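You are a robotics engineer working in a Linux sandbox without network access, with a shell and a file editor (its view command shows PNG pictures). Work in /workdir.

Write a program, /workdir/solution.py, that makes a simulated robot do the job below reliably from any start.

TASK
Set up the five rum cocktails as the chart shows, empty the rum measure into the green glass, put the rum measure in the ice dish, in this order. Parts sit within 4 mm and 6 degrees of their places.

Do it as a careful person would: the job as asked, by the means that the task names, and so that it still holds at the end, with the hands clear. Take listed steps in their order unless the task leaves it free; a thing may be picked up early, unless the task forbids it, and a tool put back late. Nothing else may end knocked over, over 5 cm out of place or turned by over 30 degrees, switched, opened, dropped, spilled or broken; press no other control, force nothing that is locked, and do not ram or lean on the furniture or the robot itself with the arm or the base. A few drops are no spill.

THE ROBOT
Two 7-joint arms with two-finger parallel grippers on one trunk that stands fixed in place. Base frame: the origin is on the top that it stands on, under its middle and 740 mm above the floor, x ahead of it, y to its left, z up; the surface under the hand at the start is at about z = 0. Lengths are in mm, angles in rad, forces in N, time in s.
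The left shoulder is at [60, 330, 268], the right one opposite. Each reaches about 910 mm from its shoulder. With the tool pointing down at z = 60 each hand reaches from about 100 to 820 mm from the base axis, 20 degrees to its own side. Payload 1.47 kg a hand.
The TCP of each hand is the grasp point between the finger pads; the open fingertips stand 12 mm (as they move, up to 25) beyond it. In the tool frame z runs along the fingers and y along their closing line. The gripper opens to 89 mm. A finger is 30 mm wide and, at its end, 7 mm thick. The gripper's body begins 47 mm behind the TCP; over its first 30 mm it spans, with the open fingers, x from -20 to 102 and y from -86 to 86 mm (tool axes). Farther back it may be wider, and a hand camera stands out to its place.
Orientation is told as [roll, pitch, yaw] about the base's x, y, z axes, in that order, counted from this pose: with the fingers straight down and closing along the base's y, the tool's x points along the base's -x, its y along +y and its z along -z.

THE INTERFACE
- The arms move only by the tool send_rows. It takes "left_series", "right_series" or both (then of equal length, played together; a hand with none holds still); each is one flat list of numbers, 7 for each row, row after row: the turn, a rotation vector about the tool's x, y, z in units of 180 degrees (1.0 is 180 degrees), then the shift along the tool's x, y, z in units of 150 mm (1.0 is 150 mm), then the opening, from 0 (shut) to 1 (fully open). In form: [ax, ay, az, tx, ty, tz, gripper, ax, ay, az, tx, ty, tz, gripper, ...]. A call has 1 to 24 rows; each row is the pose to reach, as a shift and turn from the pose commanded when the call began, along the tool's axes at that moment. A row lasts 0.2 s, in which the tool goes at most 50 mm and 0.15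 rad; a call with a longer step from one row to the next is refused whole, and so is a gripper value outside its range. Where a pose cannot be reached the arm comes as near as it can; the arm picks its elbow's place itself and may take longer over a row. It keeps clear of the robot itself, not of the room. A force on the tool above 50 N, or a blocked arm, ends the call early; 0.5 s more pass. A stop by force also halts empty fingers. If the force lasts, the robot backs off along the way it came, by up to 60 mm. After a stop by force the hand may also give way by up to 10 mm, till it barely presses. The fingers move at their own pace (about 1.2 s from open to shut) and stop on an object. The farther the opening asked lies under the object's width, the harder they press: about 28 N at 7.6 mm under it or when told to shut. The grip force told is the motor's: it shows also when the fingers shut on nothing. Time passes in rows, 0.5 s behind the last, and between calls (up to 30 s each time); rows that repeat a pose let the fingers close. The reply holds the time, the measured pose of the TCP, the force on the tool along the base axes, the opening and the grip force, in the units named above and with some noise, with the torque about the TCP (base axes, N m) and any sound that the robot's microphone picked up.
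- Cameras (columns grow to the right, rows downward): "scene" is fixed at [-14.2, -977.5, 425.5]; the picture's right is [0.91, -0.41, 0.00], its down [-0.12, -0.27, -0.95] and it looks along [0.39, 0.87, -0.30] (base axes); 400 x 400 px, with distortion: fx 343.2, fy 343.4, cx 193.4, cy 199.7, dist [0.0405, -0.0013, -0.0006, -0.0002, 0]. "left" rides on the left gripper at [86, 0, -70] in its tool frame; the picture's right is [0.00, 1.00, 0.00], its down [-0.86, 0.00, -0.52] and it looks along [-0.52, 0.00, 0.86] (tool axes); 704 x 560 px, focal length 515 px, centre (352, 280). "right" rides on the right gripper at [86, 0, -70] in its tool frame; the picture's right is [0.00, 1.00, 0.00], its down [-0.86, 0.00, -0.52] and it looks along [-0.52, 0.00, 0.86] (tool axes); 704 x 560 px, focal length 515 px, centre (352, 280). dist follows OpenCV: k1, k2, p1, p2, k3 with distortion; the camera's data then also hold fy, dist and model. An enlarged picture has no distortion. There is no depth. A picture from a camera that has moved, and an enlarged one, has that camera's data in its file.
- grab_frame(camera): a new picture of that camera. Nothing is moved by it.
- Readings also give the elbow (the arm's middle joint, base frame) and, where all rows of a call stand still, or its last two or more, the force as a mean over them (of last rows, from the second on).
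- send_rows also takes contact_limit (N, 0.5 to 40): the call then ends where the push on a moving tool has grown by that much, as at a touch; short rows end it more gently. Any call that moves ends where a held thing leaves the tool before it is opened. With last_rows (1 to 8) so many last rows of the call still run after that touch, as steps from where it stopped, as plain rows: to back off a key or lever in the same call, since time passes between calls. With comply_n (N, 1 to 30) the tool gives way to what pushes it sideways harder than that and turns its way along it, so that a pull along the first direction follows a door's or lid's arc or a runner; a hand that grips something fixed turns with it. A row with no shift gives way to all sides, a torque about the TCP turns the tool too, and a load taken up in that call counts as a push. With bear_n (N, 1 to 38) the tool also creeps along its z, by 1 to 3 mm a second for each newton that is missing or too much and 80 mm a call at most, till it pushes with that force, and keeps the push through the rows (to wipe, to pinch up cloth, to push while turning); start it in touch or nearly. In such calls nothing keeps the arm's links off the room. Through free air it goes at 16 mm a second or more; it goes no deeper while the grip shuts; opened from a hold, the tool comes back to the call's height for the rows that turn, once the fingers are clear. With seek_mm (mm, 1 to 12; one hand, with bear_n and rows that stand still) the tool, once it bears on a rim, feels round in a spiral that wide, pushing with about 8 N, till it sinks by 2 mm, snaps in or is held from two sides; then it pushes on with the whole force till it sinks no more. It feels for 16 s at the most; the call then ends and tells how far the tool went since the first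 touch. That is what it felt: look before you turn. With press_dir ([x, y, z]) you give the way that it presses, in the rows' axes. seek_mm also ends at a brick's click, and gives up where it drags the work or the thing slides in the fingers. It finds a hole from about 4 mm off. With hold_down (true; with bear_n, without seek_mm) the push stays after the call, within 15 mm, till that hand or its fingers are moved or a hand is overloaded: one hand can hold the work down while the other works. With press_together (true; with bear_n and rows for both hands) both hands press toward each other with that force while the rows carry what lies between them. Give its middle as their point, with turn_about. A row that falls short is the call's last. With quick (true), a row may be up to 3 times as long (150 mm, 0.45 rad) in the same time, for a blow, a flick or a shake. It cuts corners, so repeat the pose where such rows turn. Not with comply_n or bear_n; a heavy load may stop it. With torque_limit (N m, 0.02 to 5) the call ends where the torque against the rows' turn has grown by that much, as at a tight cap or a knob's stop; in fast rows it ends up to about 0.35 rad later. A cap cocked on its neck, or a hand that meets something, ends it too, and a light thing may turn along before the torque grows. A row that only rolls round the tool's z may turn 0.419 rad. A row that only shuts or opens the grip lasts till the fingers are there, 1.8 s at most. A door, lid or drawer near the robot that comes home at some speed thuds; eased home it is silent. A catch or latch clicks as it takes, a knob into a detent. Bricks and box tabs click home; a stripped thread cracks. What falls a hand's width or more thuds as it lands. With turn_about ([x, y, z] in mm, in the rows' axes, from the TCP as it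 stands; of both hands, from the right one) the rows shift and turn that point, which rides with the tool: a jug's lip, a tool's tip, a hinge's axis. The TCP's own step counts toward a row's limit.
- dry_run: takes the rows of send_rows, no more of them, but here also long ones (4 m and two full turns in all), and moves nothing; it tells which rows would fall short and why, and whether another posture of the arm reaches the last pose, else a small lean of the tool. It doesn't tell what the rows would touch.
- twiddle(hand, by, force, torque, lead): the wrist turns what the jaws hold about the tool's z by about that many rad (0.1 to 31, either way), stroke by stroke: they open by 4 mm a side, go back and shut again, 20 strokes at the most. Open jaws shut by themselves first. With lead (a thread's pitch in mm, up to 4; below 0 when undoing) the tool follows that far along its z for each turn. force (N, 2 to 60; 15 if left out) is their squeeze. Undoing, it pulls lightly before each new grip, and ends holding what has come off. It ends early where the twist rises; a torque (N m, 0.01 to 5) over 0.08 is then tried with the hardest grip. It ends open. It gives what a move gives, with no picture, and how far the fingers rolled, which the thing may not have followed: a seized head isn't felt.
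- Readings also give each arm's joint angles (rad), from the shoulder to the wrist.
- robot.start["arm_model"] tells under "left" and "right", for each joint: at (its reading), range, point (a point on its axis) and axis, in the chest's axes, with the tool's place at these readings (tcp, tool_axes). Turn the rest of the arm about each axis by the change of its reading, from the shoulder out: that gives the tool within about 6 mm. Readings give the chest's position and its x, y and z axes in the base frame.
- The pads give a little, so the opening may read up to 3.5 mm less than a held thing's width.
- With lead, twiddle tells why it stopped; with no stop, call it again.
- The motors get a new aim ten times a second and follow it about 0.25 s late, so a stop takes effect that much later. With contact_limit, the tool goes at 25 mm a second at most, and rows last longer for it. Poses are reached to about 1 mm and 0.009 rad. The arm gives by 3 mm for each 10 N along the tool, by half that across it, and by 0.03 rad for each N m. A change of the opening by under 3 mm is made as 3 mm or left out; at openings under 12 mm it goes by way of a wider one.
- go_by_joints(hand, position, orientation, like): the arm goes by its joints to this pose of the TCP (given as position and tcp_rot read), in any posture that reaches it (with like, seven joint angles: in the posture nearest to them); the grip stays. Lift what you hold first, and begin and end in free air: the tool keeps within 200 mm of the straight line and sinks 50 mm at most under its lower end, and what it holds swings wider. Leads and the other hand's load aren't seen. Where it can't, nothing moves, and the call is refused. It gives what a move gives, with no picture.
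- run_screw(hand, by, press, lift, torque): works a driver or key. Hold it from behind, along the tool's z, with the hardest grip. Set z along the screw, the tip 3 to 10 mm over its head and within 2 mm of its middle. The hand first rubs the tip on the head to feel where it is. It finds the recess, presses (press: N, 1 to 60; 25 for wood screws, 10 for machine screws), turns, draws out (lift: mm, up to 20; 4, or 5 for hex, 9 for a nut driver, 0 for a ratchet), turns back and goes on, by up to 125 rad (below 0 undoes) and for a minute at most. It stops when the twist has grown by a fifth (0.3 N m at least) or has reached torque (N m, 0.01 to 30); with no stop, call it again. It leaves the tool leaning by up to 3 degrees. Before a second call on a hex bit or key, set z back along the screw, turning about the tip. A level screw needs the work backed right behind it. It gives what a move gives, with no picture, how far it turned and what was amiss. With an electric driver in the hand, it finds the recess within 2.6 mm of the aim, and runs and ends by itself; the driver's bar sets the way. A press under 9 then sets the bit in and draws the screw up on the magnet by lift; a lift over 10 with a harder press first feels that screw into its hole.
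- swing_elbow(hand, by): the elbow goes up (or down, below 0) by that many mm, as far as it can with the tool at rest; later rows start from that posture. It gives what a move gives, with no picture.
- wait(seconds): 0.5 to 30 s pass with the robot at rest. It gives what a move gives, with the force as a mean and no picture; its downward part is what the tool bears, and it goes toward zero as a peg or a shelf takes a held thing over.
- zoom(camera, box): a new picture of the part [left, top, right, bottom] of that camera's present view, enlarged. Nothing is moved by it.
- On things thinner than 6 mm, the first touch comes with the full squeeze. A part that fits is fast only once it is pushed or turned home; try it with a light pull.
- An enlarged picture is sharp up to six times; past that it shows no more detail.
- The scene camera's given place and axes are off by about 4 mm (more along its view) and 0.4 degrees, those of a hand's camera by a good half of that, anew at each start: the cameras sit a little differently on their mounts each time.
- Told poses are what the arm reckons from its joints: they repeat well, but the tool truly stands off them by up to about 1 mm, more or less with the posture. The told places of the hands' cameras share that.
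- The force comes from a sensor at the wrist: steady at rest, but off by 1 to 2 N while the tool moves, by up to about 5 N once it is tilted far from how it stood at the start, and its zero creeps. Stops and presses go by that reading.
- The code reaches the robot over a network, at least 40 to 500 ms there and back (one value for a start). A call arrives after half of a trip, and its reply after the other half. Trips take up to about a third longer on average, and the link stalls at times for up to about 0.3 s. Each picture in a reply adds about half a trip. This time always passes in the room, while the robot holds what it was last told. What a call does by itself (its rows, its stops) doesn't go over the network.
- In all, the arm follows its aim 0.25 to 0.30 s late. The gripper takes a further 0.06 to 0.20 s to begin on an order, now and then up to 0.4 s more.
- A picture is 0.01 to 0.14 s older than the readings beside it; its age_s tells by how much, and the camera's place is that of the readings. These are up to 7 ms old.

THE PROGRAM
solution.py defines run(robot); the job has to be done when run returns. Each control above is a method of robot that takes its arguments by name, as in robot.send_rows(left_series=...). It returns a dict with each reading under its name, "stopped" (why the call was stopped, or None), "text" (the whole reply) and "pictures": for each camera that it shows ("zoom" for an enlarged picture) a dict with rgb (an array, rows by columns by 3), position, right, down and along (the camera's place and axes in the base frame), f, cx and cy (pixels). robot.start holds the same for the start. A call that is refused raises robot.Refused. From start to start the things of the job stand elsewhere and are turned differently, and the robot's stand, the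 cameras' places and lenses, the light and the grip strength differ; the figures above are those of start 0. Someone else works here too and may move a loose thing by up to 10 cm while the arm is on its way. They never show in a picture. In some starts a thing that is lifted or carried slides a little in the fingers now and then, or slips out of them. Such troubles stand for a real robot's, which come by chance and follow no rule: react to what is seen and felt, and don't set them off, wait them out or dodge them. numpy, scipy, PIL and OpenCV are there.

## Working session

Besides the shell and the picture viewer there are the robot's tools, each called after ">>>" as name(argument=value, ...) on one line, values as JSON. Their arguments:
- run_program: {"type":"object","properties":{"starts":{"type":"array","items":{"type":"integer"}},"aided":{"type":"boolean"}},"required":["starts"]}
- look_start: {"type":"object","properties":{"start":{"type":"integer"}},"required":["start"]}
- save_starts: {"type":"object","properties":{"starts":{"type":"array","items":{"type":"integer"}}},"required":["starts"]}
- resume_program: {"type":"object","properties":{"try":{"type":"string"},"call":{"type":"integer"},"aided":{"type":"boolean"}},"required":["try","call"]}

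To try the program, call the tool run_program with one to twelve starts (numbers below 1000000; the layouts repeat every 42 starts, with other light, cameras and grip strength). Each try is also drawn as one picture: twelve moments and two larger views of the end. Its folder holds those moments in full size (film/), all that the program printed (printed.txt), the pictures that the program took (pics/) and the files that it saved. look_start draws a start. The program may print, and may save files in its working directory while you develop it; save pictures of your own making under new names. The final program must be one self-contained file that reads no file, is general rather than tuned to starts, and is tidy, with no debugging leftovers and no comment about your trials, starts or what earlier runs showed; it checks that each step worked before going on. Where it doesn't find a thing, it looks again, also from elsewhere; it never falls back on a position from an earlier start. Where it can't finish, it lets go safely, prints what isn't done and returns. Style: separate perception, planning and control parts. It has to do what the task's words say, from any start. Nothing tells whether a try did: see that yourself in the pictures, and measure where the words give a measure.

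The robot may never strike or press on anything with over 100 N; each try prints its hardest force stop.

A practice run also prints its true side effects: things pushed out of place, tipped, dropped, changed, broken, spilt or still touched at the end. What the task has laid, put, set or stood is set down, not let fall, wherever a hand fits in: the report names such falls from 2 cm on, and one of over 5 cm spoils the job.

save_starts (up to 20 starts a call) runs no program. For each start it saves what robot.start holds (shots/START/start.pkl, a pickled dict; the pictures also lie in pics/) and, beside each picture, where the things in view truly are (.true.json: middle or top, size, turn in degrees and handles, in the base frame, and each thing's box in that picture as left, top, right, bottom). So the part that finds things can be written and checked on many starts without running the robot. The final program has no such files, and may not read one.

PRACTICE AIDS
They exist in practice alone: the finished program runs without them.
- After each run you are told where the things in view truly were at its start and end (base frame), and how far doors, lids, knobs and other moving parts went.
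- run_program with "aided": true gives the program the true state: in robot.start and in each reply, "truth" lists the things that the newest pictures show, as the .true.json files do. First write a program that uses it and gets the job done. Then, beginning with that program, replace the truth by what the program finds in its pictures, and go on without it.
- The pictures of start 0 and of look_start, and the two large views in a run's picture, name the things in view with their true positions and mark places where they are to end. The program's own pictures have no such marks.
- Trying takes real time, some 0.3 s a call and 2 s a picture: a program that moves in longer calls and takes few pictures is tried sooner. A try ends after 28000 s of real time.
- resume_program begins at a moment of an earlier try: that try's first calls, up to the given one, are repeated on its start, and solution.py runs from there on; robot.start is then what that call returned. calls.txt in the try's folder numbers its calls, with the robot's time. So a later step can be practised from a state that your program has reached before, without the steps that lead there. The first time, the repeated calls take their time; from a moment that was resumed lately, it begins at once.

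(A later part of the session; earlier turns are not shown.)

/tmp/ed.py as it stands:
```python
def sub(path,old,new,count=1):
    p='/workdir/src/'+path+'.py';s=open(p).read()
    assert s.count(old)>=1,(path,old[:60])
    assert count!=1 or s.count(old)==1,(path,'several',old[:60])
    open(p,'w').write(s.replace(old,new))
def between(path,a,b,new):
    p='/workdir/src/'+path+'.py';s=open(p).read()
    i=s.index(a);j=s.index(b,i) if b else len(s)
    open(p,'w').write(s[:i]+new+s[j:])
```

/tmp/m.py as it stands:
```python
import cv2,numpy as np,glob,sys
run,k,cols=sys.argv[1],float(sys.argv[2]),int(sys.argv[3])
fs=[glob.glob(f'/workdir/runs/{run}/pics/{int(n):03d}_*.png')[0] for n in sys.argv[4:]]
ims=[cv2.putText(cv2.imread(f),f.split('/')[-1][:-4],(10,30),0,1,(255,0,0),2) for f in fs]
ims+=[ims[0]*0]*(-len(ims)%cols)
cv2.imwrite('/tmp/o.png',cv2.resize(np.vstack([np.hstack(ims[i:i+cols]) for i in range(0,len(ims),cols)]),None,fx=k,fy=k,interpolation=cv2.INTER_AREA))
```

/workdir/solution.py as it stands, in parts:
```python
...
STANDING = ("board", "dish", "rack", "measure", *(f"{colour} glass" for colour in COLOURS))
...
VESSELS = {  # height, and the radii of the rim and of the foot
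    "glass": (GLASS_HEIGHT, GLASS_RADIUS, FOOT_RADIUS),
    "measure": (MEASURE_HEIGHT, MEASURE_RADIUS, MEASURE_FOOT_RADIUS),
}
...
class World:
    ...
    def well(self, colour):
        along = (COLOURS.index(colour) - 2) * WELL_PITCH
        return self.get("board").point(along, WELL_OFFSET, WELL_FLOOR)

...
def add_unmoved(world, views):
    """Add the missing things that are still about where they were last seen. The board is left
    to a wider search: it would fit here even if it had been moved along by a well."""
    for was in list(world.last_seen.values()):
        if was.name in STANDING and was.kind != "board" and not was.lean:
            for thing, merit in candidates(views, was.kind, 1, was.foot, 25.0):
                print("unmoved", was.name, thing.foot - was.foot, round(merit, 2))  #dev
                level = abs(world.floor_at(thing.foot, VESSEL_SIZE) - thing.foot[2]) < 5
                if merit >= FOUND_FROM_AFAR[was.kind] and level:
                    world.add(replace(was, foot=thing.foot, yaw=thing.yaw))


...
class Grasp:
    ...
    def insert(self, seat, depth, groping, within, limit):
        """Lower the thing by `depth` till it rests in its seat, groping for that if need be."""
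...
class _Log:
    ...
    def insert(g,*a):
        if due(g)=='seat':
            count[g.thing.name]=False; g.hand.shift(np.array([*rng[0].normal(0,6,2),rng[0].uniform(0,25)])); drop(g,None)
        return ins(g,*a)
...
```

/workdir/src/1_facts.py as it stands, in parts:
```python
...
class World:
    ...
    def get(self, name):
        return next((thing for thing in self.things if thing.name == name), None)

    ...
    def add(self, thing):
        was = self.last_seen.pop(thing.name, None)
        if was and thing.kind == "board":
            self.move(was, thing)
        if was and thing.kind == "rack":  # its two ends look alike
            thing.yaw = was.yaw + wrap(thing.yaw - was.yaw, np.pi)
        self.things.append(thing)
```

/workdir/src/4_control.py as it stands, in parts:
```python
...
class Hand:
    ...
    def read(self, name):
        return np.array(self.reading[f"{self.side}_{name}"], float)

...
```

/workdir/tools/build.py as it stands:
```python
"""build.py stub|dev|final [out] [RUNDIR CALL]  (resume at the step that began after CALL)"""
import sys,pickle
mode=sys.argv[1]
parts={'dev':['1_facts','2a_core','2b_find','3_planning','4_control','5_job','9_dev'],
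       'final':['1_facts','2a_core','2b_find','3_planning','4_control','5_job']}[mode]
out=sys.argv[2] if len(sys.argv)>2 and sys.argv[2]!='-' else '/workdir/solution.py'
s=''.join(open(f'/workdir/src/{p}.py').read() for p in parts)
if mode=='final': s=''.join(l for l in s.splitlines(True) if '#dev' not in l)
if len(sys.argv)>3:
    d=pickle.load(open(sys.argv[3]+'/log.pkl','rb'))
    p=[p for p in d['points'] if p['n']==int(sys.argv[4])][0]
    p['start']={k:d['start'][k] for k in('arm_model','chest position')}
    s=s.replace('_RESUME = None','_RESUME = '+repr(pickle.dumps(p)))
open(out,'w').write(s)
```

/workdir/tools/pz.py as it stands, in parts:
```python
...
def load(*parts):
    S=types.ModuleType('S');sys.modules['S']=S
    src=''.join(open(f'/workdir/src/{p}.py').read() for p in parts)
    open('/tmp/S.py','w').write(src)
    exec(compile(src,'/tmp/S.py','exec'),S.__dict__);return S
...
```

```bash
cd /workdir; cat > /tmp/mv.py <<'E'
import pickle,numpy as np,glob,collections,re
C=collections.Counter();n=0;S=collections.Counter();seen=set()
for run in sorted(glob.glob('/workdir/runs/0[345]*_start*'))[::-1]:
    st=run.split('start')[-1]
    try: txt=open(run+'/log.txt').read()
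    except: continue
    if st in seen or '== add_rum' not in txt or '== place_glass green' not in txt or 'DROP' in txt: continue
    seen.add(st);n+=1
    for m in set(re.findall(r'Trouble: the (.*?) is not where it was\.',txt)): C[m.split()[-1]]+=1; 
    L=txt.split('\n');step=None
    for l in L:
        if '== ' in l: step=l.split()[2]
        if 'STOP' in l and 'left the tool' in l: S[step]+=1;print(st,step,end='; ')
print();print(n,C,S)
E
python3 /tmp/mv.py; python3 - <<'E'
import pickle,numpy as np
for st,a,b in((323,225,235),(320,252,262)):
  d=pickle.load(open(f'/workdir/runs/054_start{st}/log.pkl','rb'))
  for e in d['log']:
    if a<=e['n']<=b and 'left_position' in e:
        T=[(t['centre'],t['yaw']) for t in e.get('truth') or [] if t['name']=='ice block' and (t['centre'][2]>25 or e['n']<a+4 and np.hypot(*(np.array(t['centre'])-e['left_position'])[:2])<20)]
        print(st,e['n'],e['call'],[x[0] for x in e['stack']][-4:-1],np.round(e['left_position']),e['left_width'],e['left_finger_force'],T)
E
```

```text
323 add_ice; 320 add_ice; 308 place_glass; 102 place_glass; 52 place_glass; 
60 Counter({'glass': 11, 'lime': 2, 'ice': 2, 'orange': 1}) Counter({'place_glass': 3, 'add_ice': 2})
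323 226 send_rows ['take', 'grip', 'follow'] [378. 553.  69.] 45.5 0.0 [([323.0, 419.0, 43.0], -174.0), ([381.0, 554.0, 20.0], -165.0)]
323 227 send_rows ['lower', 'shift', 'follow'] [379. 553.  52.] 45.5 0.0 [([323.0, 419.0, 43.0], -174.0), ([381.0, 554.0, 20.0], -165.0)]
323 228 send_rows ['grip', 'close', 'settle'] [381. 554.  53.] 45.5 0.1 [([323.0, 419.0, 43.0], -174.0), ([381.0, 554.0, 20.0], -165.0)]
323 229 send_rows ['grip', 'close', 'set_opening'] [380. 554.  53.] 30.7 16.4 [([323.0, 419.0, 43.0], -174.0)]
323 230 send_rows ['take', 'shift', 'follow'] [381. 554.  71.] 30.7 16.3 [([323.0, 419.0, 43.0], -174.0), ([382.0, 554.0, 37.0], -164.0)]
323 231 send_rows ['take', 'rise', 'follow'] [381. 554. 188.] 30.7 15.8 [([323.0, 419.0, 43.0], -174.0), ([382.0, 554.0, 155.0], -164.0)]
323 233 send_rows ['go_on', 'travel', 'follow'] [330. 327. 189.] 24.4 0.0 [([323.0, 419.0, 43.0], -174.0), ([331.0, 328.0, 43.0], -157.0)]
323 234 wait ['_lose', 'attempt', 'recover'] [330. 327. 189.] 24.4 0.0 [([323.0, 419.0, 43.0], -174.0), ([331.0, 328.0, 43.0], -157.0)]
320 253 send_rows ['take', 'grip', 'follow'] [384. 612.  70.] 46.4 0.1 [([385.0, 613.0, 20.0], 141.0)]
320 254 send_rows ['lower', 'shift', 'follow'] [384. 612.  53.] 46.4 0.1 [([385.0, 613.0, 20.0], 141.0)]
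320 255 send_rows ['grip', 'close', 'settle'] [386. 613.  52.] 46.4 0.1 [([385.0, 613.0, 20.0], 141.0)]
320 256 send_rows ['grip', 'close', 'set_opening'] [386. 613.  52.] 30.8 17.6 []
320 257 send_rows ['take', 'shift', 'follow'] [385. 613.  70.] 30.8 17.7 [([385.0, 613.0, 37.0], 140.0)]
320 258 send_rows ['take', 'rise', 'follow'] [386. 613. 190.] 30.8 18.3 [([386.0, 613.0, 154.0], 140.0)]
320 260 send_rows ['go_on', 'travel', 'follow'] [326. 311. 190.] 25.6 0.3 []
320 261 wait ['_lose', 'attempt', 'recover'] [326. 311. 190.] 25.6 0.1 []
```

```bash
cd /workdir; python3 - <<'E'
import sys;sys.path.insert(0,'/tmp')
from ed import *
sub('2b_find','''    """Add the missing things that are still about where they were last seen. The board is left
    to a wider search: it would fit here even if it had been moved along by a well."""
    for was in list(world.last_seen.values()):
        if was.name in STANDING and was.kind != "board" and not was.lean:
''','''    """Add the missing things that are still about where they were last seen. The board and the
    rack are left to a wider search: moved along by a well or a slot, they would still fit here."""
    for was in list(world.last_seen.values()):
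        if was.kind in (*VESSELS, "dish") and not was.lean:
''')
E
cp -r src src_bak10; python3 tools/build.py final; awk 'length>100' solution.py; wc -l solution.py; python3 - <<'E'
import ast,re,collections
s=open('/workdir/solution.py').read();t=ast.parse(s)
words=collections.Counter(re.findall(r'[A-Za-z_]\w*',s))
defs=[n.name for n in ast.walk(t) if isinstance(n,(ast.FunctionDef,ast.ClassDef))]
defs+=[x.id for n in t.body if isinstance(n,ast.Assign) for g in n.targets for x in ast.walk(g) if isinstance(x,ast.Name)]
defs+=[a.asname or a.name for n in t.body if isinstance(n,(ast.Import,ast.ImportFrom)) for a in n.names]
print('unused',[d for d in defs if words[d]<2])
for f in ast.walk(t):
    if isinstance(f,ast.FunctionDef):
        st={x.id for x in ast.walk(f) if isinstance(x,ast.Name) and isinstance(x.ctx,ast.Store)}|{a.arg for a in f.args.args}
        ld={x.id for x in ast.walk(f) if isinstance(x,ast.Name) and isinstance(x.ctx,ast.Load)}
        u=st-ld-{'_','self'}
        if u: print(f.name,u)
E
grep -n -E "print|open\(|truth|#dev|pickle" solution.py; sed -n 420,470p src/3_planning.py
```

```text
2196 solution.py
unused []
2169:                print(f"Trouble: {trouble}.")
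2192:        print("Not done: " + "; ".join(undone) if undone else "All done.")
    def turning_at(place):
        facing = arm.azimuth(place) + np.pi
        first = replace(start, place=place, heading=facing + np.clip(start_twist, -3, 3))
        second = replace(first, heading=facing + arm.twist(goal))
        return (sweep(arm, start, first, start_twist, 6) + sweep(arm, first, second, count=8)
                + sweep(arm, second, goal, count=6))

    end_gap, end_slack = margins([start, goal])
    enough = min(15.0, end_gap - 1)
    height = max(start.place[2], goal.place[2])
    for rise, share in [(0, None), *product((0, 130, 260), (0.5, 0.0, 1.0))]:
        if share is None:
            route, cost = sweep(arm, start, goal, start_twist), 0.0
        else:
            y = start.place[1] + share * (goal.place[1] - start.place[1])
            route, cost = turning_at(np.array([370.0, y, height + rise])), 0.2 + rise / 600
        gap, slack = margins(route)
        if gap >= min(enough, 0) and slack > min(end_slack, 0) - 0.1:
            yield route, cost + max(enough - gap, 0) / 10


def approaches(arm, room, start, start_twist, ways, opening):
    """Pairs of one of the best ways and a route to its first pose, the best first."""
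    found = []
    for way in ways[:10]:
        options = routes(arm, room, start, start_twist, way.poses[0], opening)
        for route, cost in islice(options, 3):
            found.append((cost - way.merit, way, route))
    return [(way, route) for _, way, route in sorted(found, key=lambda entry: entry[0])]
```

>>> run_program(starts=[400,401,402,403,404,405,406,407,408,409])

```text
start 400: the program ran to its end; ended at 742 s after 509 calls; force stops 0; side effects: none; picture: runs/055_start400/film.png
truly, at the start (base frame, mm): tasting board middle [272.0, 28.0, 11.0], turned -93.0 degrees; green glass middle [424.0, -236.0, 41.0], turned -91.0 degrees; ice block middle [225.0, 514.0, 20.0], turned 165.0 degrees; lime wheel middle [259.0, -278.0, 27.0], turned -87.0 degrees; blue glass middle [489.0, 341.0, 41.0], turned 74.0 degrees; lime wheel middle [191.0, -281.0, 27.0], turned -87.0 degrees; orange glass middle [508.0, 14.0, 41.0], turned 3.0 degrees; ice block middle [219.0, 455.0, 20.0], turned 179.0 degrees; orange wheel middle [327.0, -274.0, 33.0], turned -87.0 degrees; yellow glass middle [452.0, -69.0, 41.0], turned -92.0 degrees; pineapple wedge middle [225.0, -279.0, 27.0], turned -87.0 degrees; red glass middle [437.0, 106.0, 41.0], turned -49.0 degrees; lemon wheel middle [293.0, -276.0, 30.0], turned -87.0 degrees; rum measure middle [388.0, 465.0, 28.0], turned -101.0 degrees; garnish rack middle [259.0, -278.0, 9.0], turned -87.0 degrees; leaflet middle [657.0, -192.0, 133.0], turned -90.0 degrees
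truly, at the end (base frame, mm): tasting board middle [272.0, 28.0, 11.0], turned -93.0 degrees; green glass middle [294.0, 211.0, 54.0], turned -34.0 degrees; lime wheel middle [306.0, 186.0, 92.0], turned -64.0 degrees; blue glass middle [289.0, 120.0, 54.0], turned -25.0 degrees; ice block middle [289.0, 120.0, 43.0], turned 22.0 degrees; lime wheel middle [302.0, 97.0, 92.0], turned -63.0 degrees; orange glass middle [284.0, 27.0, 54.0], turned 125.0 degrees; ice block middle [284.0, 25.0, 43.0], turned 135.0 degrees; orange wheel middle [296.0, 2.0, 92.0], turned -63.0 degrees; yellow glass middle [279.0, -64.0, 54.0], turned 24.0 degrees; pineapple wedge middle [291.0, -88.0, 93.0], turned -64.0 degrees; red glass middle [273.0, -156.0, 54.0], turned 57.0 degrees; lemon wheel middle [285.0, -181.0, 92.0], turned -63.0 degrees; rum measure middle [193.0, 487.0, 32.0], turned -56.0 degrees; dish top [192.0, 487.0, 4.0], turned 174.0 degrees; ice dish middle [192.0, 487.0, 7.0], turned 174.0 degrees
Trouble: stopped in row 7 (right hand): the held thing left the tool; the commanded pose is now the measured one.
All done.

start 401: the program ran to its end; ended at 745 s after 498 calls; force stops 0; side effects: none; picture: runs/055_start401/film.png
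truly, at the start (base frame, mm): tasting board middle [290.0, -93.0, 11.0], turned -89.0 degrees; green glass middle [476.0, -160.0, 41.0], turned -175.0 degrees; ice block middle [368.0, 457.0, 20.0], turned -179.0 degrees; lime wheel middle [279.0, -465.0, 27.0], turned -103.0 degrees; blue glass middle [410.0, 116.0, 41.0], turned -72.0 degrees; ice block middle [309.0, 447.0, 20.0], turned -172.0 degrees; lime wheel middle [213.0, -450.0, 27.0], turned -103.0 degrees; orange glass middle [470.0, -73.0, 41.0], turned 51.0 degrees; ice block middle [379.0, 398.0, 20.0], turned -165.0 degrees; orange wheel middle [345.0, -481.0, 33.0], turned -103.0 degrees; yellow glass middle [430.0, -333.0, 41.0], turned 148.0 degrees; pineapple wedge middle [246.0, -457.0, 27.0], turned -103.0 degrees; red glass middle [432.0, 17.0, 41.0], turned 88.0 degrees; lemon wheel middle [312.0, -473.0, 30.0], turned -103.0 degrees; rum measure middle [483.0, 261.0, 28.0], turned 74.0 degrees; dish top [344.0, 423.0, 4.0], turned -170.0 degrees
truly, at the end (base frame, mm): tasting board middle [290.0, -93.0, 11.0], turned -89.0 degrees; green glass middle [299.0, 91.0, 54.0], turned -161.0 degrees; ice block middle [301.0, -1.0, 43.0], turned 25.0 degrees; lime wheel middle [313.0, 68.0, 92.0], turned 121.0 degrees; blue glass middle [300.0, 0.0, 54.0], turned -104.0 degrees; lime wheel middle [315.0, -23.0, 92.0], turned 121.0 degrees; orange glass middle [301.0, -93.0, 54.0], turned 142.0 degrees; ice block middle [302.0, -93.0, 43.0], turned 141.0 degrees; orange wheel middle [315.0, -116.0, 92.0], turned 121.0 degrees; yellow glass middle [304.0, -184.0, 54.0], turned -137.0 degrees; pineapple wedge middle [318.0, -207.0, 93.0], turned -59.0 degrees; red glass middle [306.0,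 -276.0, 54.0], turned 57.0 degrees; lemon wheel middle [320.0, -299.0, 92.0], turned -59.0 degrees; rum measure middle [344.0, 425.0, 32.0], turned -179.0 degrees; dish top [344.0, 423.0, 4.0], turned -170.0 degrees; garnish rack middle [279.0, -465.0, 9.0], turned -103.0 degrees
All done.

start 402: the program ran to its end; ended at 717 s after 487 calls; force stops 0; side effects: none; picture: runs/055_start402/film.png
truly, at the start (base frame, mm): tasting board middle [197.0, 17.0, 11.0], turned -87.0 degrees; green glass middle [451.0, -120.0, 41.0], turned 95.0 degrees; ice block middle [234.0, 362.0, 20.0], turned -34.0 degrees; lime wheel middle [295.0, -353.0, 27.0], turned -86.0 degrees; blue glass middle [446.0, 219.0, 41.0], turned -120.0 degrees; ice block middle [289.0, 337.0, 20.0], turned -27.0 degrees; lime wheel middle [227.0, -357.0, 27.0], turned -86.0 degrees; orange glass middle [419.0, -1.0, 41.0], turned -171.0 degrees; ice block middle [260.0, 417.0, 20.0], turned -20.0 degrees; orange wheel middle [363.0, -348.0, 33.0], turned -86.0 degrees; yellow glass middle [403.0, -226.0, 41.0], turned 84.0 degrees; pineapple wedge middle [261.0, -355.0, 27.0], turned -86.0 degrees; red glass middle [350.0, 97.0, 41.0], turned -79.0 degrees; lemon wheel middle [329.0, -350.0, 30.0], turned -86.0 degrees; rum measure middle [354.0, 245.0, 28.0], turned -9.0 degrees; dish top [274.0, 377.0, 4.0], turned -25.0 degrees
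truly, at the end (base frame, mm): tasting board middle [197.0, 17.0, 11.0], turned -87.0 degrees; green glass middle [198.0, 201.0, 54.0], turned 5.0 degrees; ice block middle [210.0, 17.0, 43.0], turned -126.0 degrees; lime wheel middle [213.0, 178.0, 92.0], turned 124.0 degrees; blue glass middle [203.0, 110.0, 54.0], turned 136.0 degrees; lime wheel middle [218.0, 87.0, 92.0], turned -57.0 degrees; orange glass middle [209.0, 18.0, 54.0], turned -157.0 degrees; ice block middle [203.0, 109.0, 43.0], turned -62.0 degrees; orange wheel middle [224.0, -5.0, 92.0], turned 123.0 degrees; yellow glass middle [215.0, -75.0, 54.0], turned 69.0 degrees; pineapple wedge middle [229.0, -98.0, 93.0], turned -57.0 degrees; red glass middle [221.0, -166.0, 54.0], turned -106.0 degrees; lemon wheel middle [236.0, -188.0, 92.0], turned 123.0 degrees; rum measure middle [275.0, 377.0, 32.0], turned 7.0 degrees; dish top [274.0, 377.0, 4.0], turned -25.0 degrees
All done.

start 403: the program ran to its end; ended at 732 s after 470 calls; force stops 0; side effects: none; picture: runs/055_start403/film.png
truly, at the start (base frame, mm): tasting board middle [256.0, 25.0, 11.0], turned -94.0 degrees; green glass middle [449.0, -405.0, 41.0], turned -30.0 degrees; ice block middle [372.0, 475.0, 20.0], turned 176.0 degrees; lime wheel middle [288.0, -365.0, 27.0], turned -105.0 degrees; blue glass middle [428.0, 214.0, 41.0], turned 78.0 degrees; ice block middle [312.0, 470.0, 20.0], turned -177.0 degrees; lime wheel middle [223.0, -348.0, 27.0], turned -105.0 degrees; orange glass middle [448.0, -92.0, 41.0], turned -35.0 degrees; ice block middle [377.0, 415.0, 20.0], turned -170.0 degrees; orange wheel middle [354.0, -383.0, 33.0], turned -105.0 degrees; yellow glass middle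 [477.0, -207.0, 41.0], turned 148.0 degrees; pineapple wedge middle [255.0, -356.0, 27.0], turned -105.0 degrees; red glass middle [424.0, 124.0, 41.0], turned 79.0 degrees; lemon wheel middle [321.0, -374.0, 30.0], turned -105.0 degrees; rum measure middle [454.0, 313.0, 28.0], turned -134.0 degrees; dish top [344.0, 443.0, 4.0], turned -175.0 degrees
truly, at the end (base frame, mm): tasting board middle [256.0, 25.0, 11.0], turned -94.0 degrees; green glass middle [281.0, 208.0, 54.0], turned -151.0 degrees; ice block middle [269.0, 24.0, 43.0], turned 136.0 degrees; lime wheel middle [293.0, 184.0, 92.0], turned 116.0 degrees; blue glass middle [275.0, 116.0, 54.0], turned 78.0 degrees; lime wheel middle [286.0, 92.0, 92.0], turned -64.0 degrees; orange glass middle [268.0, 25.0, 54.0], turned -140.0 degrees; orange wheel middle [280.0, 1.0, 92.0], turned -64.0 degrees; yellow glass middle [261.0, -67.0, 54.0], turned 43.0 degrees; pineapple wedge middle [272.0, -91.0, 93.0], turned 116.0 degrees; red glass middle [255.0, -159.0, 54.0], turned 64.0 degrees; lemon wheel middle [267.0, -183.0, 92.0], turned -64.0 degrees; rum measure middle [345.0, 443.0, 32.0], turned -74.0 degrees; dish top [344.0, 443.0, 4.0], turned -175.0 degrees
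All done.

start 404: the program ran to its end; ended at 690 s after 476 calls; force stops 0; side effects: none; picture: runs/055_start404/film.png
truly, at the start (base frame, mm): tasting board middle [313.0, 122.0, 11.0], turned -90.0 degrees; green glass middle [437.0, 17.0, 41.0], turned -96.0 degrees; ice block middle [385.0, 613.0, 20.0], turned 141.0 degrees; lime wheel middle [364.0, -263.0, 27.0], turned -113.0 degrees; blue glass middle [466.0, 345.0, 41.0], turned 97.0 degrees; ice block middle [334.0, 644.0, 20.0], turned 148.0 degrees; lime wheel middle [302.0, -237.0, 27.0], turned -113.0 degrees; orange glass middle [472.0, 123.0, 41.0], turned -22.0 degrees; ice block middle [355.0, 561.0, 20.0], turned 155.0 degrees; orange wheel middle [427.0, -289.0, 33.0], turned -113.0 degrees; yellow glass middle [433.0, -91.0, 41.0], turned -121.0 degrees; pineapple wedge middle [333.0, -250.0, 27.0], turned -113.0 degrees; red glass middle [477.0, 232.0, 41.0], turned 67.0 degrees; lemon wheel middle [396.0, -276.0, 30.0], turned -113.0 degrees; rum measure middle [321.0, 439.0, 28.0], turned -150.0 degrees; dish top [344.0, 602.0, 4.0], turned 150.0 degrees
truly, at the end (base frame, mm): tasting board middle [313.0, 122.0, 11.0], turned -90.0 degrees; green glass middle [324.0, 306.0, 54.0], turned -50.0 degrees; lime wheel middle [338.0, 191.0, 92.0], turned -60.0 degrees; blue glass middle [324.0, 214.0, 54.0], turned 22.0 degrees; ice block middle [324.0, 214.0, 43.0], turned 27.0 degrees; lime wheel middle [338.0, 282.0, 92.0], turned -60.0 degrees; orange glass middle [325.0, 122.0, 54.0], turned -143.0 degrees; ice block middle [326.0, 121.0, 43.0], turned 50.0 degrees; orange wheel middle [338.0, 99.0, 92.0], turned -60.0 degrees; yellow glass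 middle [325.0, 31.0, 54.0], turned -106.0 degrees; pineapple wedge middle [339.0, 8.0, 93.0], turned -59.0 degrees; red glass middle [325.0, -62.0, 54.0], turned 173.0 degrees; lemon wheel middle [339.0, -85.0, 92.0], turned -60.0 degrees; rum measure middle [344.0, 602.0, 32.0], turned -120.0 degrees; dish top [344.0, 602.0, 4.0], turned 150.0 degrees; ice dish middle [344.0, 602.0, 7.0], turned 150.0 degrees
All done.

start 405: the program ran to its end; ended at 703 s after 462 calls; force stops 0; side effects: none; picture: runs/055_start405/film.png
truly, at the start (base frame, mm): tasting board middle [258.0, -209.0, 11.0], turned -93.0 degrees; green glass middle [388.0, -259.0, 41.0], turned 154.0 degrees; ice block middle [212.0, 152.0, 20.0], turned 87.0 degrees; lime wheel middle [380.0, -525.0, 27.0], turned -82.0 degrees; blue glass middle [412.0, 189.0, 41.0], turned 161.0 degrees; ice block middle [206.0, 212.0, 20.0], turned 94.0 degrees; lime wheel middle [313.0, -534.0, 27.0], turned -82.0 degrees; orange glass middle [529.0, -177.0, 41.0], turned 6.0 degrees; ice block middle [152.0, 146.0, 20.0], turned 101.0 degrees; orange wheel middle [448.0, -516.0, 33.0], turned -82.0 degrees; yellow glass middle [388.0, -407.0, 41.0], turned -119.0 degrees; pineapple wedge middle [347.0, -529.0, 27.0], turned -82.0 degrees; red glass middle [440.0, -133.0, 41.0], turned 163.0 degrees; lemon wheel middle [414.0, -520.0, 30.0], turned -82.0 degrees; rum measure middle [438.0, 279.0, 28.0], turned -100.0 degrees; dish top [179.0, 179.0, 4.0], turned 96.0 degrees
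truly, at the end (base frame, mm): tasting board middle [258.0, -209.0, 11.0], turned -93.0 degrees; green glass middle [280.0, -26.0, 54.0], turned -163.0 degrees; lime wheel middle [292.0, -49.0, 92.0], turned 117.0 degrees; blue glass middle [275.0, -117.0, 54.0], turned 146.0 degrees; lime wheel middle [288.0, -140.0, 92.0], turned 117.0 degrees; orange glass middle [271.0, -208.0, 54.0], turned -128.0 degrees; ice block middle [271.0, -208.0, 43.0], turned 137.0 degrees; orange wheel middle [283.0, -233.0, 92.0], turned -63.0 degrees; yellow glass middle [265.0, -301.0, 54.0], turned -44.0 degrees; pineapple wedge middle [278.0, -325.0, 93.0], turned -63.0 degrees; red glass middle [261.0, -393.0, 54.0], turned 89.0 degrees; lemon wheel middle [274.0, -417.0, 92.0], turned -63.0 degrees; rum measure middle [181.0, 179.0, 32.0], turned 94.0 degrees; dish top [179.0, 179.0, 4.0], turned 96.0 degrees; garnish rack middle [380.0, -525.0, 9.0], turned -82.0 degrees
All done.

start 406: the program ran to its end; ended at 850 s after 481 calls; force stops 0; side effects: none; picture: runs/055_start406/film.png
truly, at the start (base frame, mm): tasting board middle [276.0, 8.0, 11.0], turned -88.0 degrees; green glass middle [436.0, -73.0, 41.0], turned -125.0 degrees; ice block middle [279.0, 363.0, 20.0], turned -25.0 degrees; lime wheel middle [256.0, -311.0, 27.0], turned -100.0 degrees; blue glass middle [500.0, 429.0, 41.0], turned 23.0 degrees; ice block middle [336.0, 346.0, 20.0], turned -18.0 degrees; lime wheel middle [190.0, -298.0, 27.0], turned -100.0 degrees; orange glass middle [437.0, 27.0, 41.0], turned -8.0 degrees; ice block middle [296.0, 420.0, 20.0], turned -11.0 degrees; orange wheel middle [323.0, -323.0, 33.0], turned -100.0 degrees; yellow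 glass middle [416.0, -186.0, 41.0], turned -169.0 degrees; pineapple wedge middle [223.0, -305.0, 27.0], turned -100.0 degrees; red glass middle [421.0, 132.0, 41.0], turned -66.0 degrees; lemon wheel middle [290.0, -317.0, 30.0], turned -100.0 degrees; rum measure middle [419.0, 260.0, 28.0], turned -91.0 degrees; dish top [316.0, 383.0, 4.0], turned -16.0 degrees
truly, at the end (base frame, mm): tasting board middle [276.0, 8.0, 11.0], turned -88.0 degrees; green glass middle [282.0, 192.0, 54.0], turned -95.0 degrees; blue glass middle [284.0, 100.0, 54.0], turned 174.0 degrees; lime wheel middle [298.0, 78.0, 92.0], turned -58.0 degrees; orange glass middle [287.0, 9.0, 54.0], turned 97.0 degrees; orange wheel middle [302.0, -13.0, 92.0], turned -58.0 degrees; yellow glass middle [290.0, -84.0, 54.0], turned -168.0 degrees; pineapple wedge middle [305.0, -106.0, 93.0], turned -58.0 degrees; red glass middle [294.0, -175.0, 54.0], turned -82.0 degrees; lemon wheel middle [308.0, -198.0, 92.0], turned -58.0 degrees; rum measure middle [315.0, 384.0, 32.0], turned -61.0 degrees; dish top [316.0, 383.0, 4.0], turned -16.0 degrees
All done.

start 407: the program ran to its end; ended at 745 s after 488 calls; force stops 0; side effects: none; picture: runs/055_start407/film.png
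truly, at the start (base frame, mm): tasting board middle [325.0, 235.0, 11.0], turned -86.0 degrees; ice block middle [371.0, 613.0, 20.0], turned -179.0 degrees; lime wheel middle [348.0, -68.0, 27.0], turned -87.0 degrees; blue glass middle [456.0, 409.0, 41.0], turned 84.0 degrees; ice block middle [312.0, 603.0, 20.0], turned -172.0 degrees; lime wheel middle [280.0, -72.0, 27.0], turned -87.0 degrees; orange glass middle [479.0, 221.0, 41.0], turned 24.0 degrees; ice block middle [381.0, 554.0, 20.0], turned -165.0 degrees; orange wheel middle [416.0, -65.0, 33.0], turned -87.0 degrees; pineapple wedge middle [314.0, -70.0, 27.0], turned -87.0 degrees; red glass middle [484.0, 322.0, 41.0], turned 162.0 degrees; lemon wheel middle [382.0, -67.0, 30.0], turned -87.0 degrees; rum measure middle [129.0, 579.0, 28.0], turned -148.0 degrees; dish top [347.0, 579.0, 4.0], turned -170.0 degrees; garnish rack middle [348.0, -68.0, 9.0], turned -87.0 degrees; leaflet middle [584.0, -54.0, 133.0], turned -94.0 degrees
truly, at the end (base frame, mm): tasting board middle [325.0, 235.0, 11.0], turned -86.0 degrees; green glass middle [324.0, 420.0, 54.0], turned -59.0 degrees; blue glass middle [331.0, 327.0, 54.0], turned -96.0 degrees; orange glass middle [337.0, 236.0, 54.0], turned 176.0 degrees; orange wheel middle [352.0, 214.0, 92.0], turned -56.0 degrees; yellow glass middle [344.0, 144.0, 54.0], turned -69.0 degrees; pineapple wedge middle [359.0, 122.0, 93.0], turned -56.0 degrees; red glass middle [350.0, 51.0, 54.0], turned -92.0 degrees; lemon wheel middle [364.0, 29.0, 92.0], turned -56.0 degrees; rum measure middle [347.0, 578.0, 32.0], turned 3.0 degrees; dish top [347.0, 579.0, 4.0], turned -170.0 degrees; ice dish middle [347.0, 579.0, 7.0], turned -170.0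 degrees
Trouble: that is the red glass.
Trouble: that is the red glass.
Trouble: that is the red glass.
Trouble: that is the red glass.
Trouble: that is the red glass.
Trouble: that is the red glass.
All done.

start 408: the program ran to its end; ended at 1086 s after 546 calls; force stops 0; side effects: none; picture: runs/055_start408/film.png
truly, at the start (base frame, mm): tasting board middle [224.0, 100.0, 11.0], turned 90.0 degrees; green glass middle [350.0, -73.0, 41.0], turned 80.0 degrees; ice block middle [216.0, 480.0, 20.0], turned -173.0 degrees; lime wheel middle [402.0, -214.0, 27.0], turned -94.0 degrees; blue glass middle [488.0, 294.0, 41.0], turned 16.0 degrees; ice block middle [158.0, 464.0, 20.0], turned -166.0 degrees; lime wheel middle [334.0, -209.0, 27.0], turned -94.0 degrees; orange glass middle [415.0, 60.0, 41.0], turned -154.0 degrees; ice block middle [232.0, 423.0, 20.0], turned -159.0 degrees; orange wheel middle [470.0, -219.0, 33.0], turned -94.0 degrees; yellow glass middle [473.0, -67.0, 41.0], turned 61.0 degrees; pineapple wedge middle [368.0, -212.0, 27.0], turned -94.0 degrees; red glass middle [352.0, 317.0, 41.0], turned 43.0 degrees; lemon wheel middle [436.0, -217.0, 30.0], turned -94.0 degrees; rum measure middle [423.0, 463.0, 28.0], turned -115.0 degrees; dish top [195.0, 443.0, 4.0], turned -164.0 degrees
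truly, at the end (base frame, mm): tasting board middle [224.0, 100.0, 11.0], turned 90.0 degrees; orange glass middle [212.0, 99.0, 54.0], turned -125.0 degrees; orange wheel middle [198.0, 123.0, 92.0], turned -60.0 degrees; yellow glass middle [212.0, 192.0, 54.0], turned -42.0 degrees; pineapple wedge middle [198.0, 215.0, 93.0], turned 120.0 degrees; red glass middle [212.0, 285.0, 54.0], turned 87.0 degrees; lemon wheel middle [199.0, 308.0, 92.0], turned 120.0 degrees; rum measure middle [194.0, 443.0, 32.0], turned 176.0 degrees; dish top [195.0, 443.0, 4.0], turned -164.0 degrees; ice dish middle [195.0, 443.0, 7.0], turned -164.0 degrees
All done.

start 409: the program ran to its end; ended at 1019 s after 533 calls; force stops 0; side effects: none; picture: runs/055_start409/film.png
truly, at the start (base frame, mm): tasting board middle [184.0, -36.0, 11.0], turned 90.0 degrees; green glass middle [400.0, -236.0, 41.0], turned 38.0 degrees; ice block middle [223.0, 334.0, 20.0], turned 29.0 degrees; lime wheel middle [316.0, -443.0, 27.0], turned -124.0 degrees; blue glass middle [426.0, 72.0, 41.0], turned -130.0 degrees; ice block middle [270.0, 371.0, 20.0], turned 36.0 degrees; lime wheel middle [259.0, -405.0, 27.0], turned -124.0 degrees; orange glass middle [475.0, -66.0, 41.0], turned -98.0 degrees; ice block middle [186.0, 381.0, 20.0], turned 43.0 degrees; orange wheel middle [372.0, -481.0, 33.0], turned -124.0 degrees; yellow glass middle [478.0, -354.0, 41.0], turned 70.0 degrees; pineapple wedge middle [287.0, -424.0, 27.0], turned -124.0 degrees; red glass middle [307.0, -32.0, 41.0], turned 19.0 degrees; lemon wheel middle [344.0, -462.0, 30.0], turned -124.0 degrees; rum measure middle [300.0, 64.0, 28.0], turned 165.0 degrees; dish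 top [228.0, 376.0, 4.0], turned 38.0 degrees
truly, at the end (base frame, mm): tasting board middle [184.0, -36.0, 11.0], turned 90.0 degrees; green glass middle [173.0, -220.0, 54.0], turned 7.0 degrees; ice block middle [172.0, -128.0, 43.0], turned -155.0 degrees; lime wheel middle [160.0, -197.0, 92.0], turned -60.0 degrees; blue glass middle [172.0, -129.0, 54.0], turned -151.0 degrees; ice block middle [173.0, -222.0, 43.0], turned 0.0 degrees; lime wheel middle [159.0, -106.0, 92.0], turned -60.0 degrees; orange glass middle [171.0, -37.0, 54.0], turned 6.0 degrees; ice block middle [171.0, -36.0, 43.0], turned -40.0 degrees; orange wheel middle [157.0, -14.0, 92.0], turned -60.0 degrees; yellow glass middle [172.0, 55.0, 54.0], turned -61.0 degrees; pineapple wedge middle [159.0, 79.0, 93.0], turned -60.0 degrees; red glass middle [170.0, 147.0, 54.0], turned 49.0 degrees; lemon wheel middle [158.0, 170.0, 92.0], turned 120.0 degrees; rum measure middle [229.0, 376.0, 32.0], turned 6.0 degrees; garnish rack middle [316.0, -443.0, 9.0], turned -124.0 degrees
All done.
```

```bash
cd /workdir; cp solution.py final_v1.py; ls runs/055_start407 runs/055_start407/film; sed -n 1,400p runs/055_start407/calls.txt | cut -c1-110 | grep -n grab_frame | sed -n 8,44p | cut -d: -f2 | awk '{printf "%s ", $1}'; echo; head -3 runs/055_start407/calls.txt | cut -c1-200; ls runs/055_start407/pics/*.png | sed -n 4,50p | xargs -n1 basename | tr '\n' ' '
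```

```text
runs/055_start407:
calls.txt
film
film.png
pics
printed.txt
solution.py

runs/055_start407/film:
00_0s.png
01_30s.png
02_75s.png
03_97s.png
04_126s.png
05_182s.png
06_228s.png
07_317s.png
08_395s.png
09_491s.png
10_672s.png
11_745s.png
30 38 40 49 50 52 53 61 69 71 81 82 84 85 92 100 106 112 118 124 130 136 138 147 148 150 151 158 165 167 176 177 179 180 187 194 196 
1 4.2 s go_by_joints
2 4.4 s dry_run
3 9.5 s send_rows
007_left.png 011_left.png 015_left.png 018_left.png 025_right.png 029_right.png 033_right.png 037_right.png 047_left.png 049_left.png 061_left.png 062_left.png 065_left.png 066_left.png 076_left.png 085_left.png 087_left.png 100_left.png 101_left.png 104_left.png 105_left.png 113_left.png 122_left.png 128_left.png 135_left.png 141_left.png 148_left.png 154_left.png 161_left.png 163_left.png 173_left.png 174_left.png 177_left.png 178_left.png 186_left.png 194_left.png 196_left.png 206_left.png 207_left.png 209_left.png 210_left.png 218_left.png 226_left.png 228_left.png 240_left.png 241_left.png 243_left.png 
```

```bash
cd /workdir && python3 /tmp/m.py 055_start407 0.6 3 122 128 135 141 148 154 && grep -n "def confirm_colour" -A70 src/5_job.py
```

```text
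116:    def confirm_colour(self, view, glass):
117-        """Glare may have let two glasses be taken for each other from afar."""
118-        votes = colour_votes(view, glass)
119-        shown = self.world.get(f"{COLOURS[votes.argmax()]} glass")
120-        if votes.max() > 10 and shown is not glass and not (shown.served or glass.served):
121-            glass.colour, shown.colour = shown.colour, glass.colour
122-            raise Trouble(f"that is the {glass.name}")
123-
124-    def check(self, hand, thing):
125-        """Make sure that a thing stands where it was let go, looking from elsewhere if need be."""
126-        if not self.correct(hand.look(), thing):
127-            middle = at_height(thing.middle, thing.outline[3])
128-            views = (view for tilt in (0.3, 0.0, 0.6) for view in self.look_at(middle, 260, tilt))
129-            if not any(self.correct(view, thing) for view in views):
130-                self.world.forget(thing)
131-                raise Trouble(f"the {thing.name} is not where it was let go")
132-
133-    # ---- taking, carrying and setting down
134-
135-    def arrange(self, things, stages):
136-        """The best plan that the robot agrees to, with its hand made ready."""
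137-        hands = {hand.arm: hand for hand in self.hands}
138-        plans = plans_for(hands, self.world, things, stages)
139-        for plan in sorted(plans, key=lambda plan: 0.1 * hands[plan.arm].parked - plan.merit)[:10]:
140-            hand, room = hands[plan.arm], Room(self.world, [plan.thing])
141-            self.make_ready(hand)
142-            if all(hand.find_route(ways, room)[0] for ways in plan.ways[::-1]):
143-                print("plan", hand.side, plan.tilt, round(plan.merit, 2))  #dev
144-                return Grasp(hand, plan)
145-        raise Trouble(f"neither hand can do it with the {things[0].name} where it is")
146-
147-    def go_on(self, grasp, **speed):
148-        """Go to where the next stage begins, and return its poses."""
149-        poses = grasp.hand.travel(grasp.ways.pop(0), Room(self.world, [grasp.thing]), **speed)
150-        if not poses:
151-            raise Trouble(f"the {grasp.hand.side} hand finds no way")
152-        return poses
153-
154-    def grip(self, things, stages=()):
155-        """Grip one of the things in a way that suits the stages that are to follow."""
156-        grasp = self.arrange(things, stages)
157-        hand, thing, opening = grasp.hand, grasp.thing, grasp.hold.opening
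158-        hand.set_opening(opening)
159-        self.go_on(grasp)
160-        for decisive in (self.world.holder(thing) or thing, thing):
161-            view = hand.look()
162-            self.confirm(view, decisive)
163-            if decisive is not thing:
164-                self.correct(view, thing)
165-            if thing.shape == "glass":
166-                self.confirm_colour(view, thing)
167-            hand.follow([hovering(grasp.pose_on(thing), opening, thing.outline[3])])
168-        if not grasp.close():
169-            self.world.failed_grips.append(grasp.pose_on(thing))
170-            self.world.forget(thing)
171-            raise Trouble(f"the fingers do not get hold of the {thing.name}")
172-        self.grasp = grasp
173-        return grasp
174-
175-    def take(self, things, stages, **speed):
176-        grasp = self.grip(things, stages)
177-        grasp.hand.shift(18 * UP, step=6)
178-        grasp.hand.rise(**speed)
179-        return grasp
180-
181-    def bring(self, grasp, target, spot):
182-        """Carry the held thing to a spot over a target, looking at the target on the way down.
183-        `spot` is a function, as the target's place gets corrected."""
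184-        self.go_on(grasp)
185-        grasp.inspect()
186-        seen = self.confirm(grasp.look(), target)
```

View /tmp/o.png

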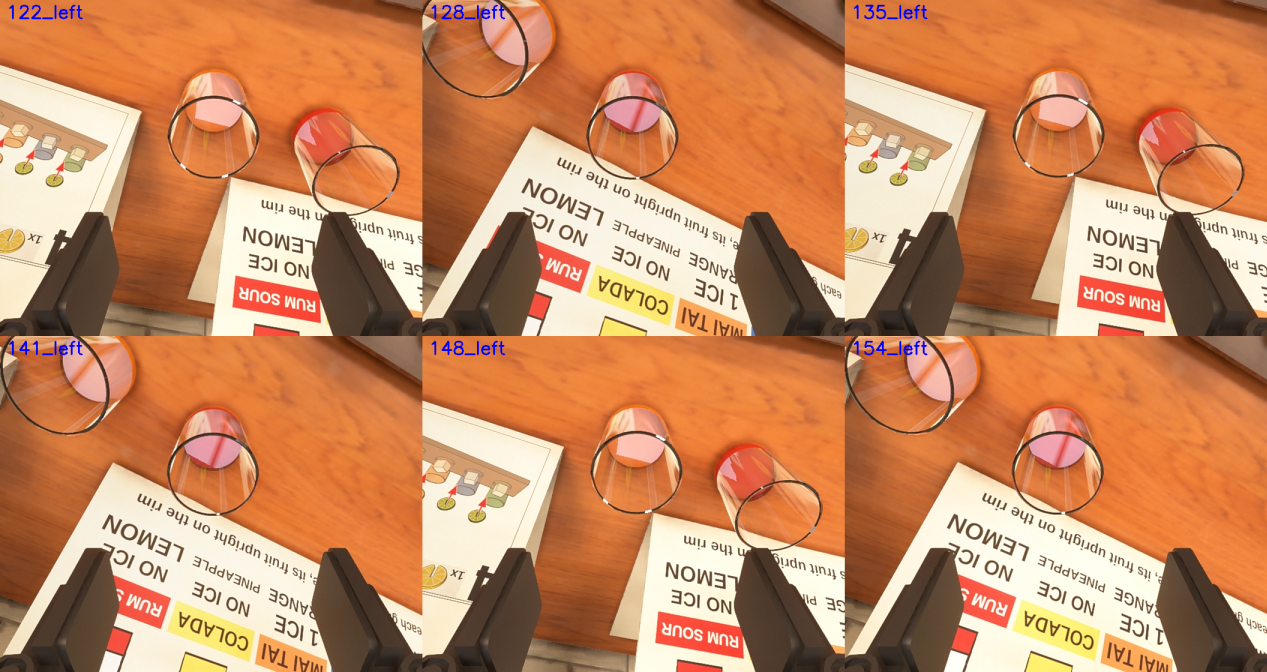

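```bash
cd /workdir && cat runs/055_start407/printed.txt | head -80; echo ------; cat runs/055_start400/printed.txt | head -60
```

```text
Trouble: that is the red glass.
Trouble: that is the red glass.
Trouble: that is the red glass.
Trouble: that is the red glass.
Trouble: that is the red glass.
Trouble: that is the red glass.
All done.
------
Trouble: stopped in row 7 (right hand): the held thing left the tool; the commanded pose is now the measured one.
All done.
```

```bash
cd /workdir && grep -n "GLASS_HUES\|OVEREXPOSED_HUES\|def colour_votes\|colour_votes" -r src | head -20; grep -n "GLASS_HUES = " -B3 -A12 src/*.py; grep -n "def colour_votes" -B3 -A50 src/2b_find.py
```

```text
src/5_job.py:118:        votes = colour_votes(view, glass)
src/2b_find.py:56:GLASS_HUES = {"green": (92, 16), "blue": (235, 30), "orange": (23, 4.5), "yellow": (46, 8),
src/2b_find.py:58:OVEREXPOSED_HUES = {**GLASS_HUES, "green": (98, 12), "orange": (28, 6), "yellow": (52, 8)}
src/2b_find.py:175:def colour_votes(view, glass):
src/2b_find.py:182:                          for hues in (GLASS_HUES, OVEREXPOSED_HUES))
src/2b_find.py:316:    all_votes = np.array([sum(colour_votes(view, glass) for view in views) for glass in glasses])
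src/2b_find.py:421:            middle, spread = GLASS_HUES[lying.colour]
src/2b_find.py-53-FOUND_CLOSE_UP = {"glass": 0.33, "measure": 0.33, "board": 0.5, "dish": 0.4, "rack": 0.3,
src/2b_find.py-54-                  "ice": 0.33, **dict.fromkeys(FRUIT_SIZES, 0.4)}
src/2b_find.py-55-QUARTER_TURNS = np.radians(np.arange(-42, 45, 6))
src/2b_find.py:56:GLASS_HUES = {"green": (92, 16), "blue": (235, 30), "orange": (23, 4.5), "yellow": (46, 8),
src/2b_find.py-57-              "red": (6, 6)}  # middle and spread, in degrees
src/2b_find.py-58-OVEREXPOSED_HUES = {**GLASS_HUES, "green": (98, 12), "orange": (28, 6), "yellow": (52, 8)}
src/2b_find.py-59-RIND_COLOURS = {"lime": (135, 182, 52), "lemon": (242, 224, 96), "orange": (239, 170, 88),
src/2b_find.py-60-                "pineapple": (215, 166, 76)}
src/2b_find.py-61-
src/2b_find.py-62-
src/2b_find.py-63-def body_of(thing):
src/2b_find.py-64-    """The corners of a convex solid that covers a thing, in its own axes."""
src/2b_find.py-65-    return cone(thing.kind, 1.0) if thing.kind in VESSELS else MODELS[thing.kind][0][0][0]
src/2b_find.py-66-
src/2b_find.py-67-
src/2b_find.py-68-def top_view(view, middle, size, cell):
172-    return cv2.cvtColor(colours_at(views, points)[None] / 255, cv2.COLOR_RGB2HSV)[0].T
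173-
174-
175:def colour_votes(view, glass):
176-    """How many spots of a glass's floor show each of the five colours. Spots that glare washes
177-    out have no vote, and those seen through the wall, which adds the counter's hue, a small one."""
178-    spots = glass.foot + np.vstack([ring(r, GLASS_FLOOR, corners=r) for r in (7, 14, 19)])
179-    at_rim = spots + (view.eye - spots) * (GLASS_HEIGHT - GLASS_FLOOR) / (view.eye - spots)[:, 2:]
180-    direct = np.linalg.norm((at_rim - glass.foot)[:, :2], axis=1) < RIM_RADIUS - 3
181-    usual, overexposed = (np.array([hues[name] for name in COLOURS]).T[..., None]
182-                          for hues in (GLASS_HUES, OVEREXPOSED_HUES))
183-    votes = np.zeros(len(COLOURS))
184-    for chosen, weight in ((direct, 1.0), (~direct, 0.15)):
185-        if chosen.any():
186-            hue, saturation, brightness = hues_at([view], spots[chosen])
187-            middle, spread = np.where(brightness > 0.97, overexposed, usual)
188-            likeness = np.exp(-0.5 * (wrap(hue - middle, 360) / spread) ** 2)
189-            votes += weight * (likeness / (likeness.sum(0) + 0.05)) @ (saturation > 0.2)
190-    return votes
191-
192-
193-def paleness(views, thing):
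194-    """The share of a thing's top that is greyer or whiter than the wooden counter about it."""
195-    def saturations(halves, z):
196-        grid = box(*(np.linspace(-half, half, 9) for half in halves), (0,))
197-        points = at_height(thing.middle, z) + grid @ upright(thing.yaw).T
198-        return hues_at(views, points[[z > 0 or thing.gap_to(point) > 10 for point in points]])[1]
199-
200-    *halves, radius, top = thing.outline
201-    halves = np.add(halves, radius)
202-    own, about = saturations(0.7 * halves, top), saturations(halves + 14, 0)
203-    return float(np.mean(own[:, None] < about - 0.15))
204-
205-
206-def sparkle(views, middle, span):
207-    """How much fine texture there is in a level plane, in 1 mm cells about `middle`. Ice has
208-    much of it. Steep views count most, and places that glare washes out hardly at all."""
209-    total, weight = 0.0, 0.02
210-    for view in views:
211-        colours, clear = top_view(view, middle, (span, span), 1.0)
212-        detail = ((colours - cv2.medianBlur(colours.astype(np.uint8), 9)) ** 2).sum(2)
213-        lit = cv2.blur((colours.min(2) < 240).astype(np.float32), (15, 15))
214-        steepness = (view.eye - middle)[2] / np.linalg.norm(view.eye - middle)
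215-        trust = clear * (lit + 0.05) * steepness**6
216-        total, weight = total + trust * detail / (detail + 8.0**2), weight + trust
217-    return total / weight
218-
219-
220-def sparkle_of(views, block):
221-    return float(sparkle(views, block.foot + ICE_SIDE / 2 * UP, 13).mean())
222-
223-
224-def candidates(views, kind, count, middle, span):
225-    """What looks like things of a kind, with how much it does, best first."""
```

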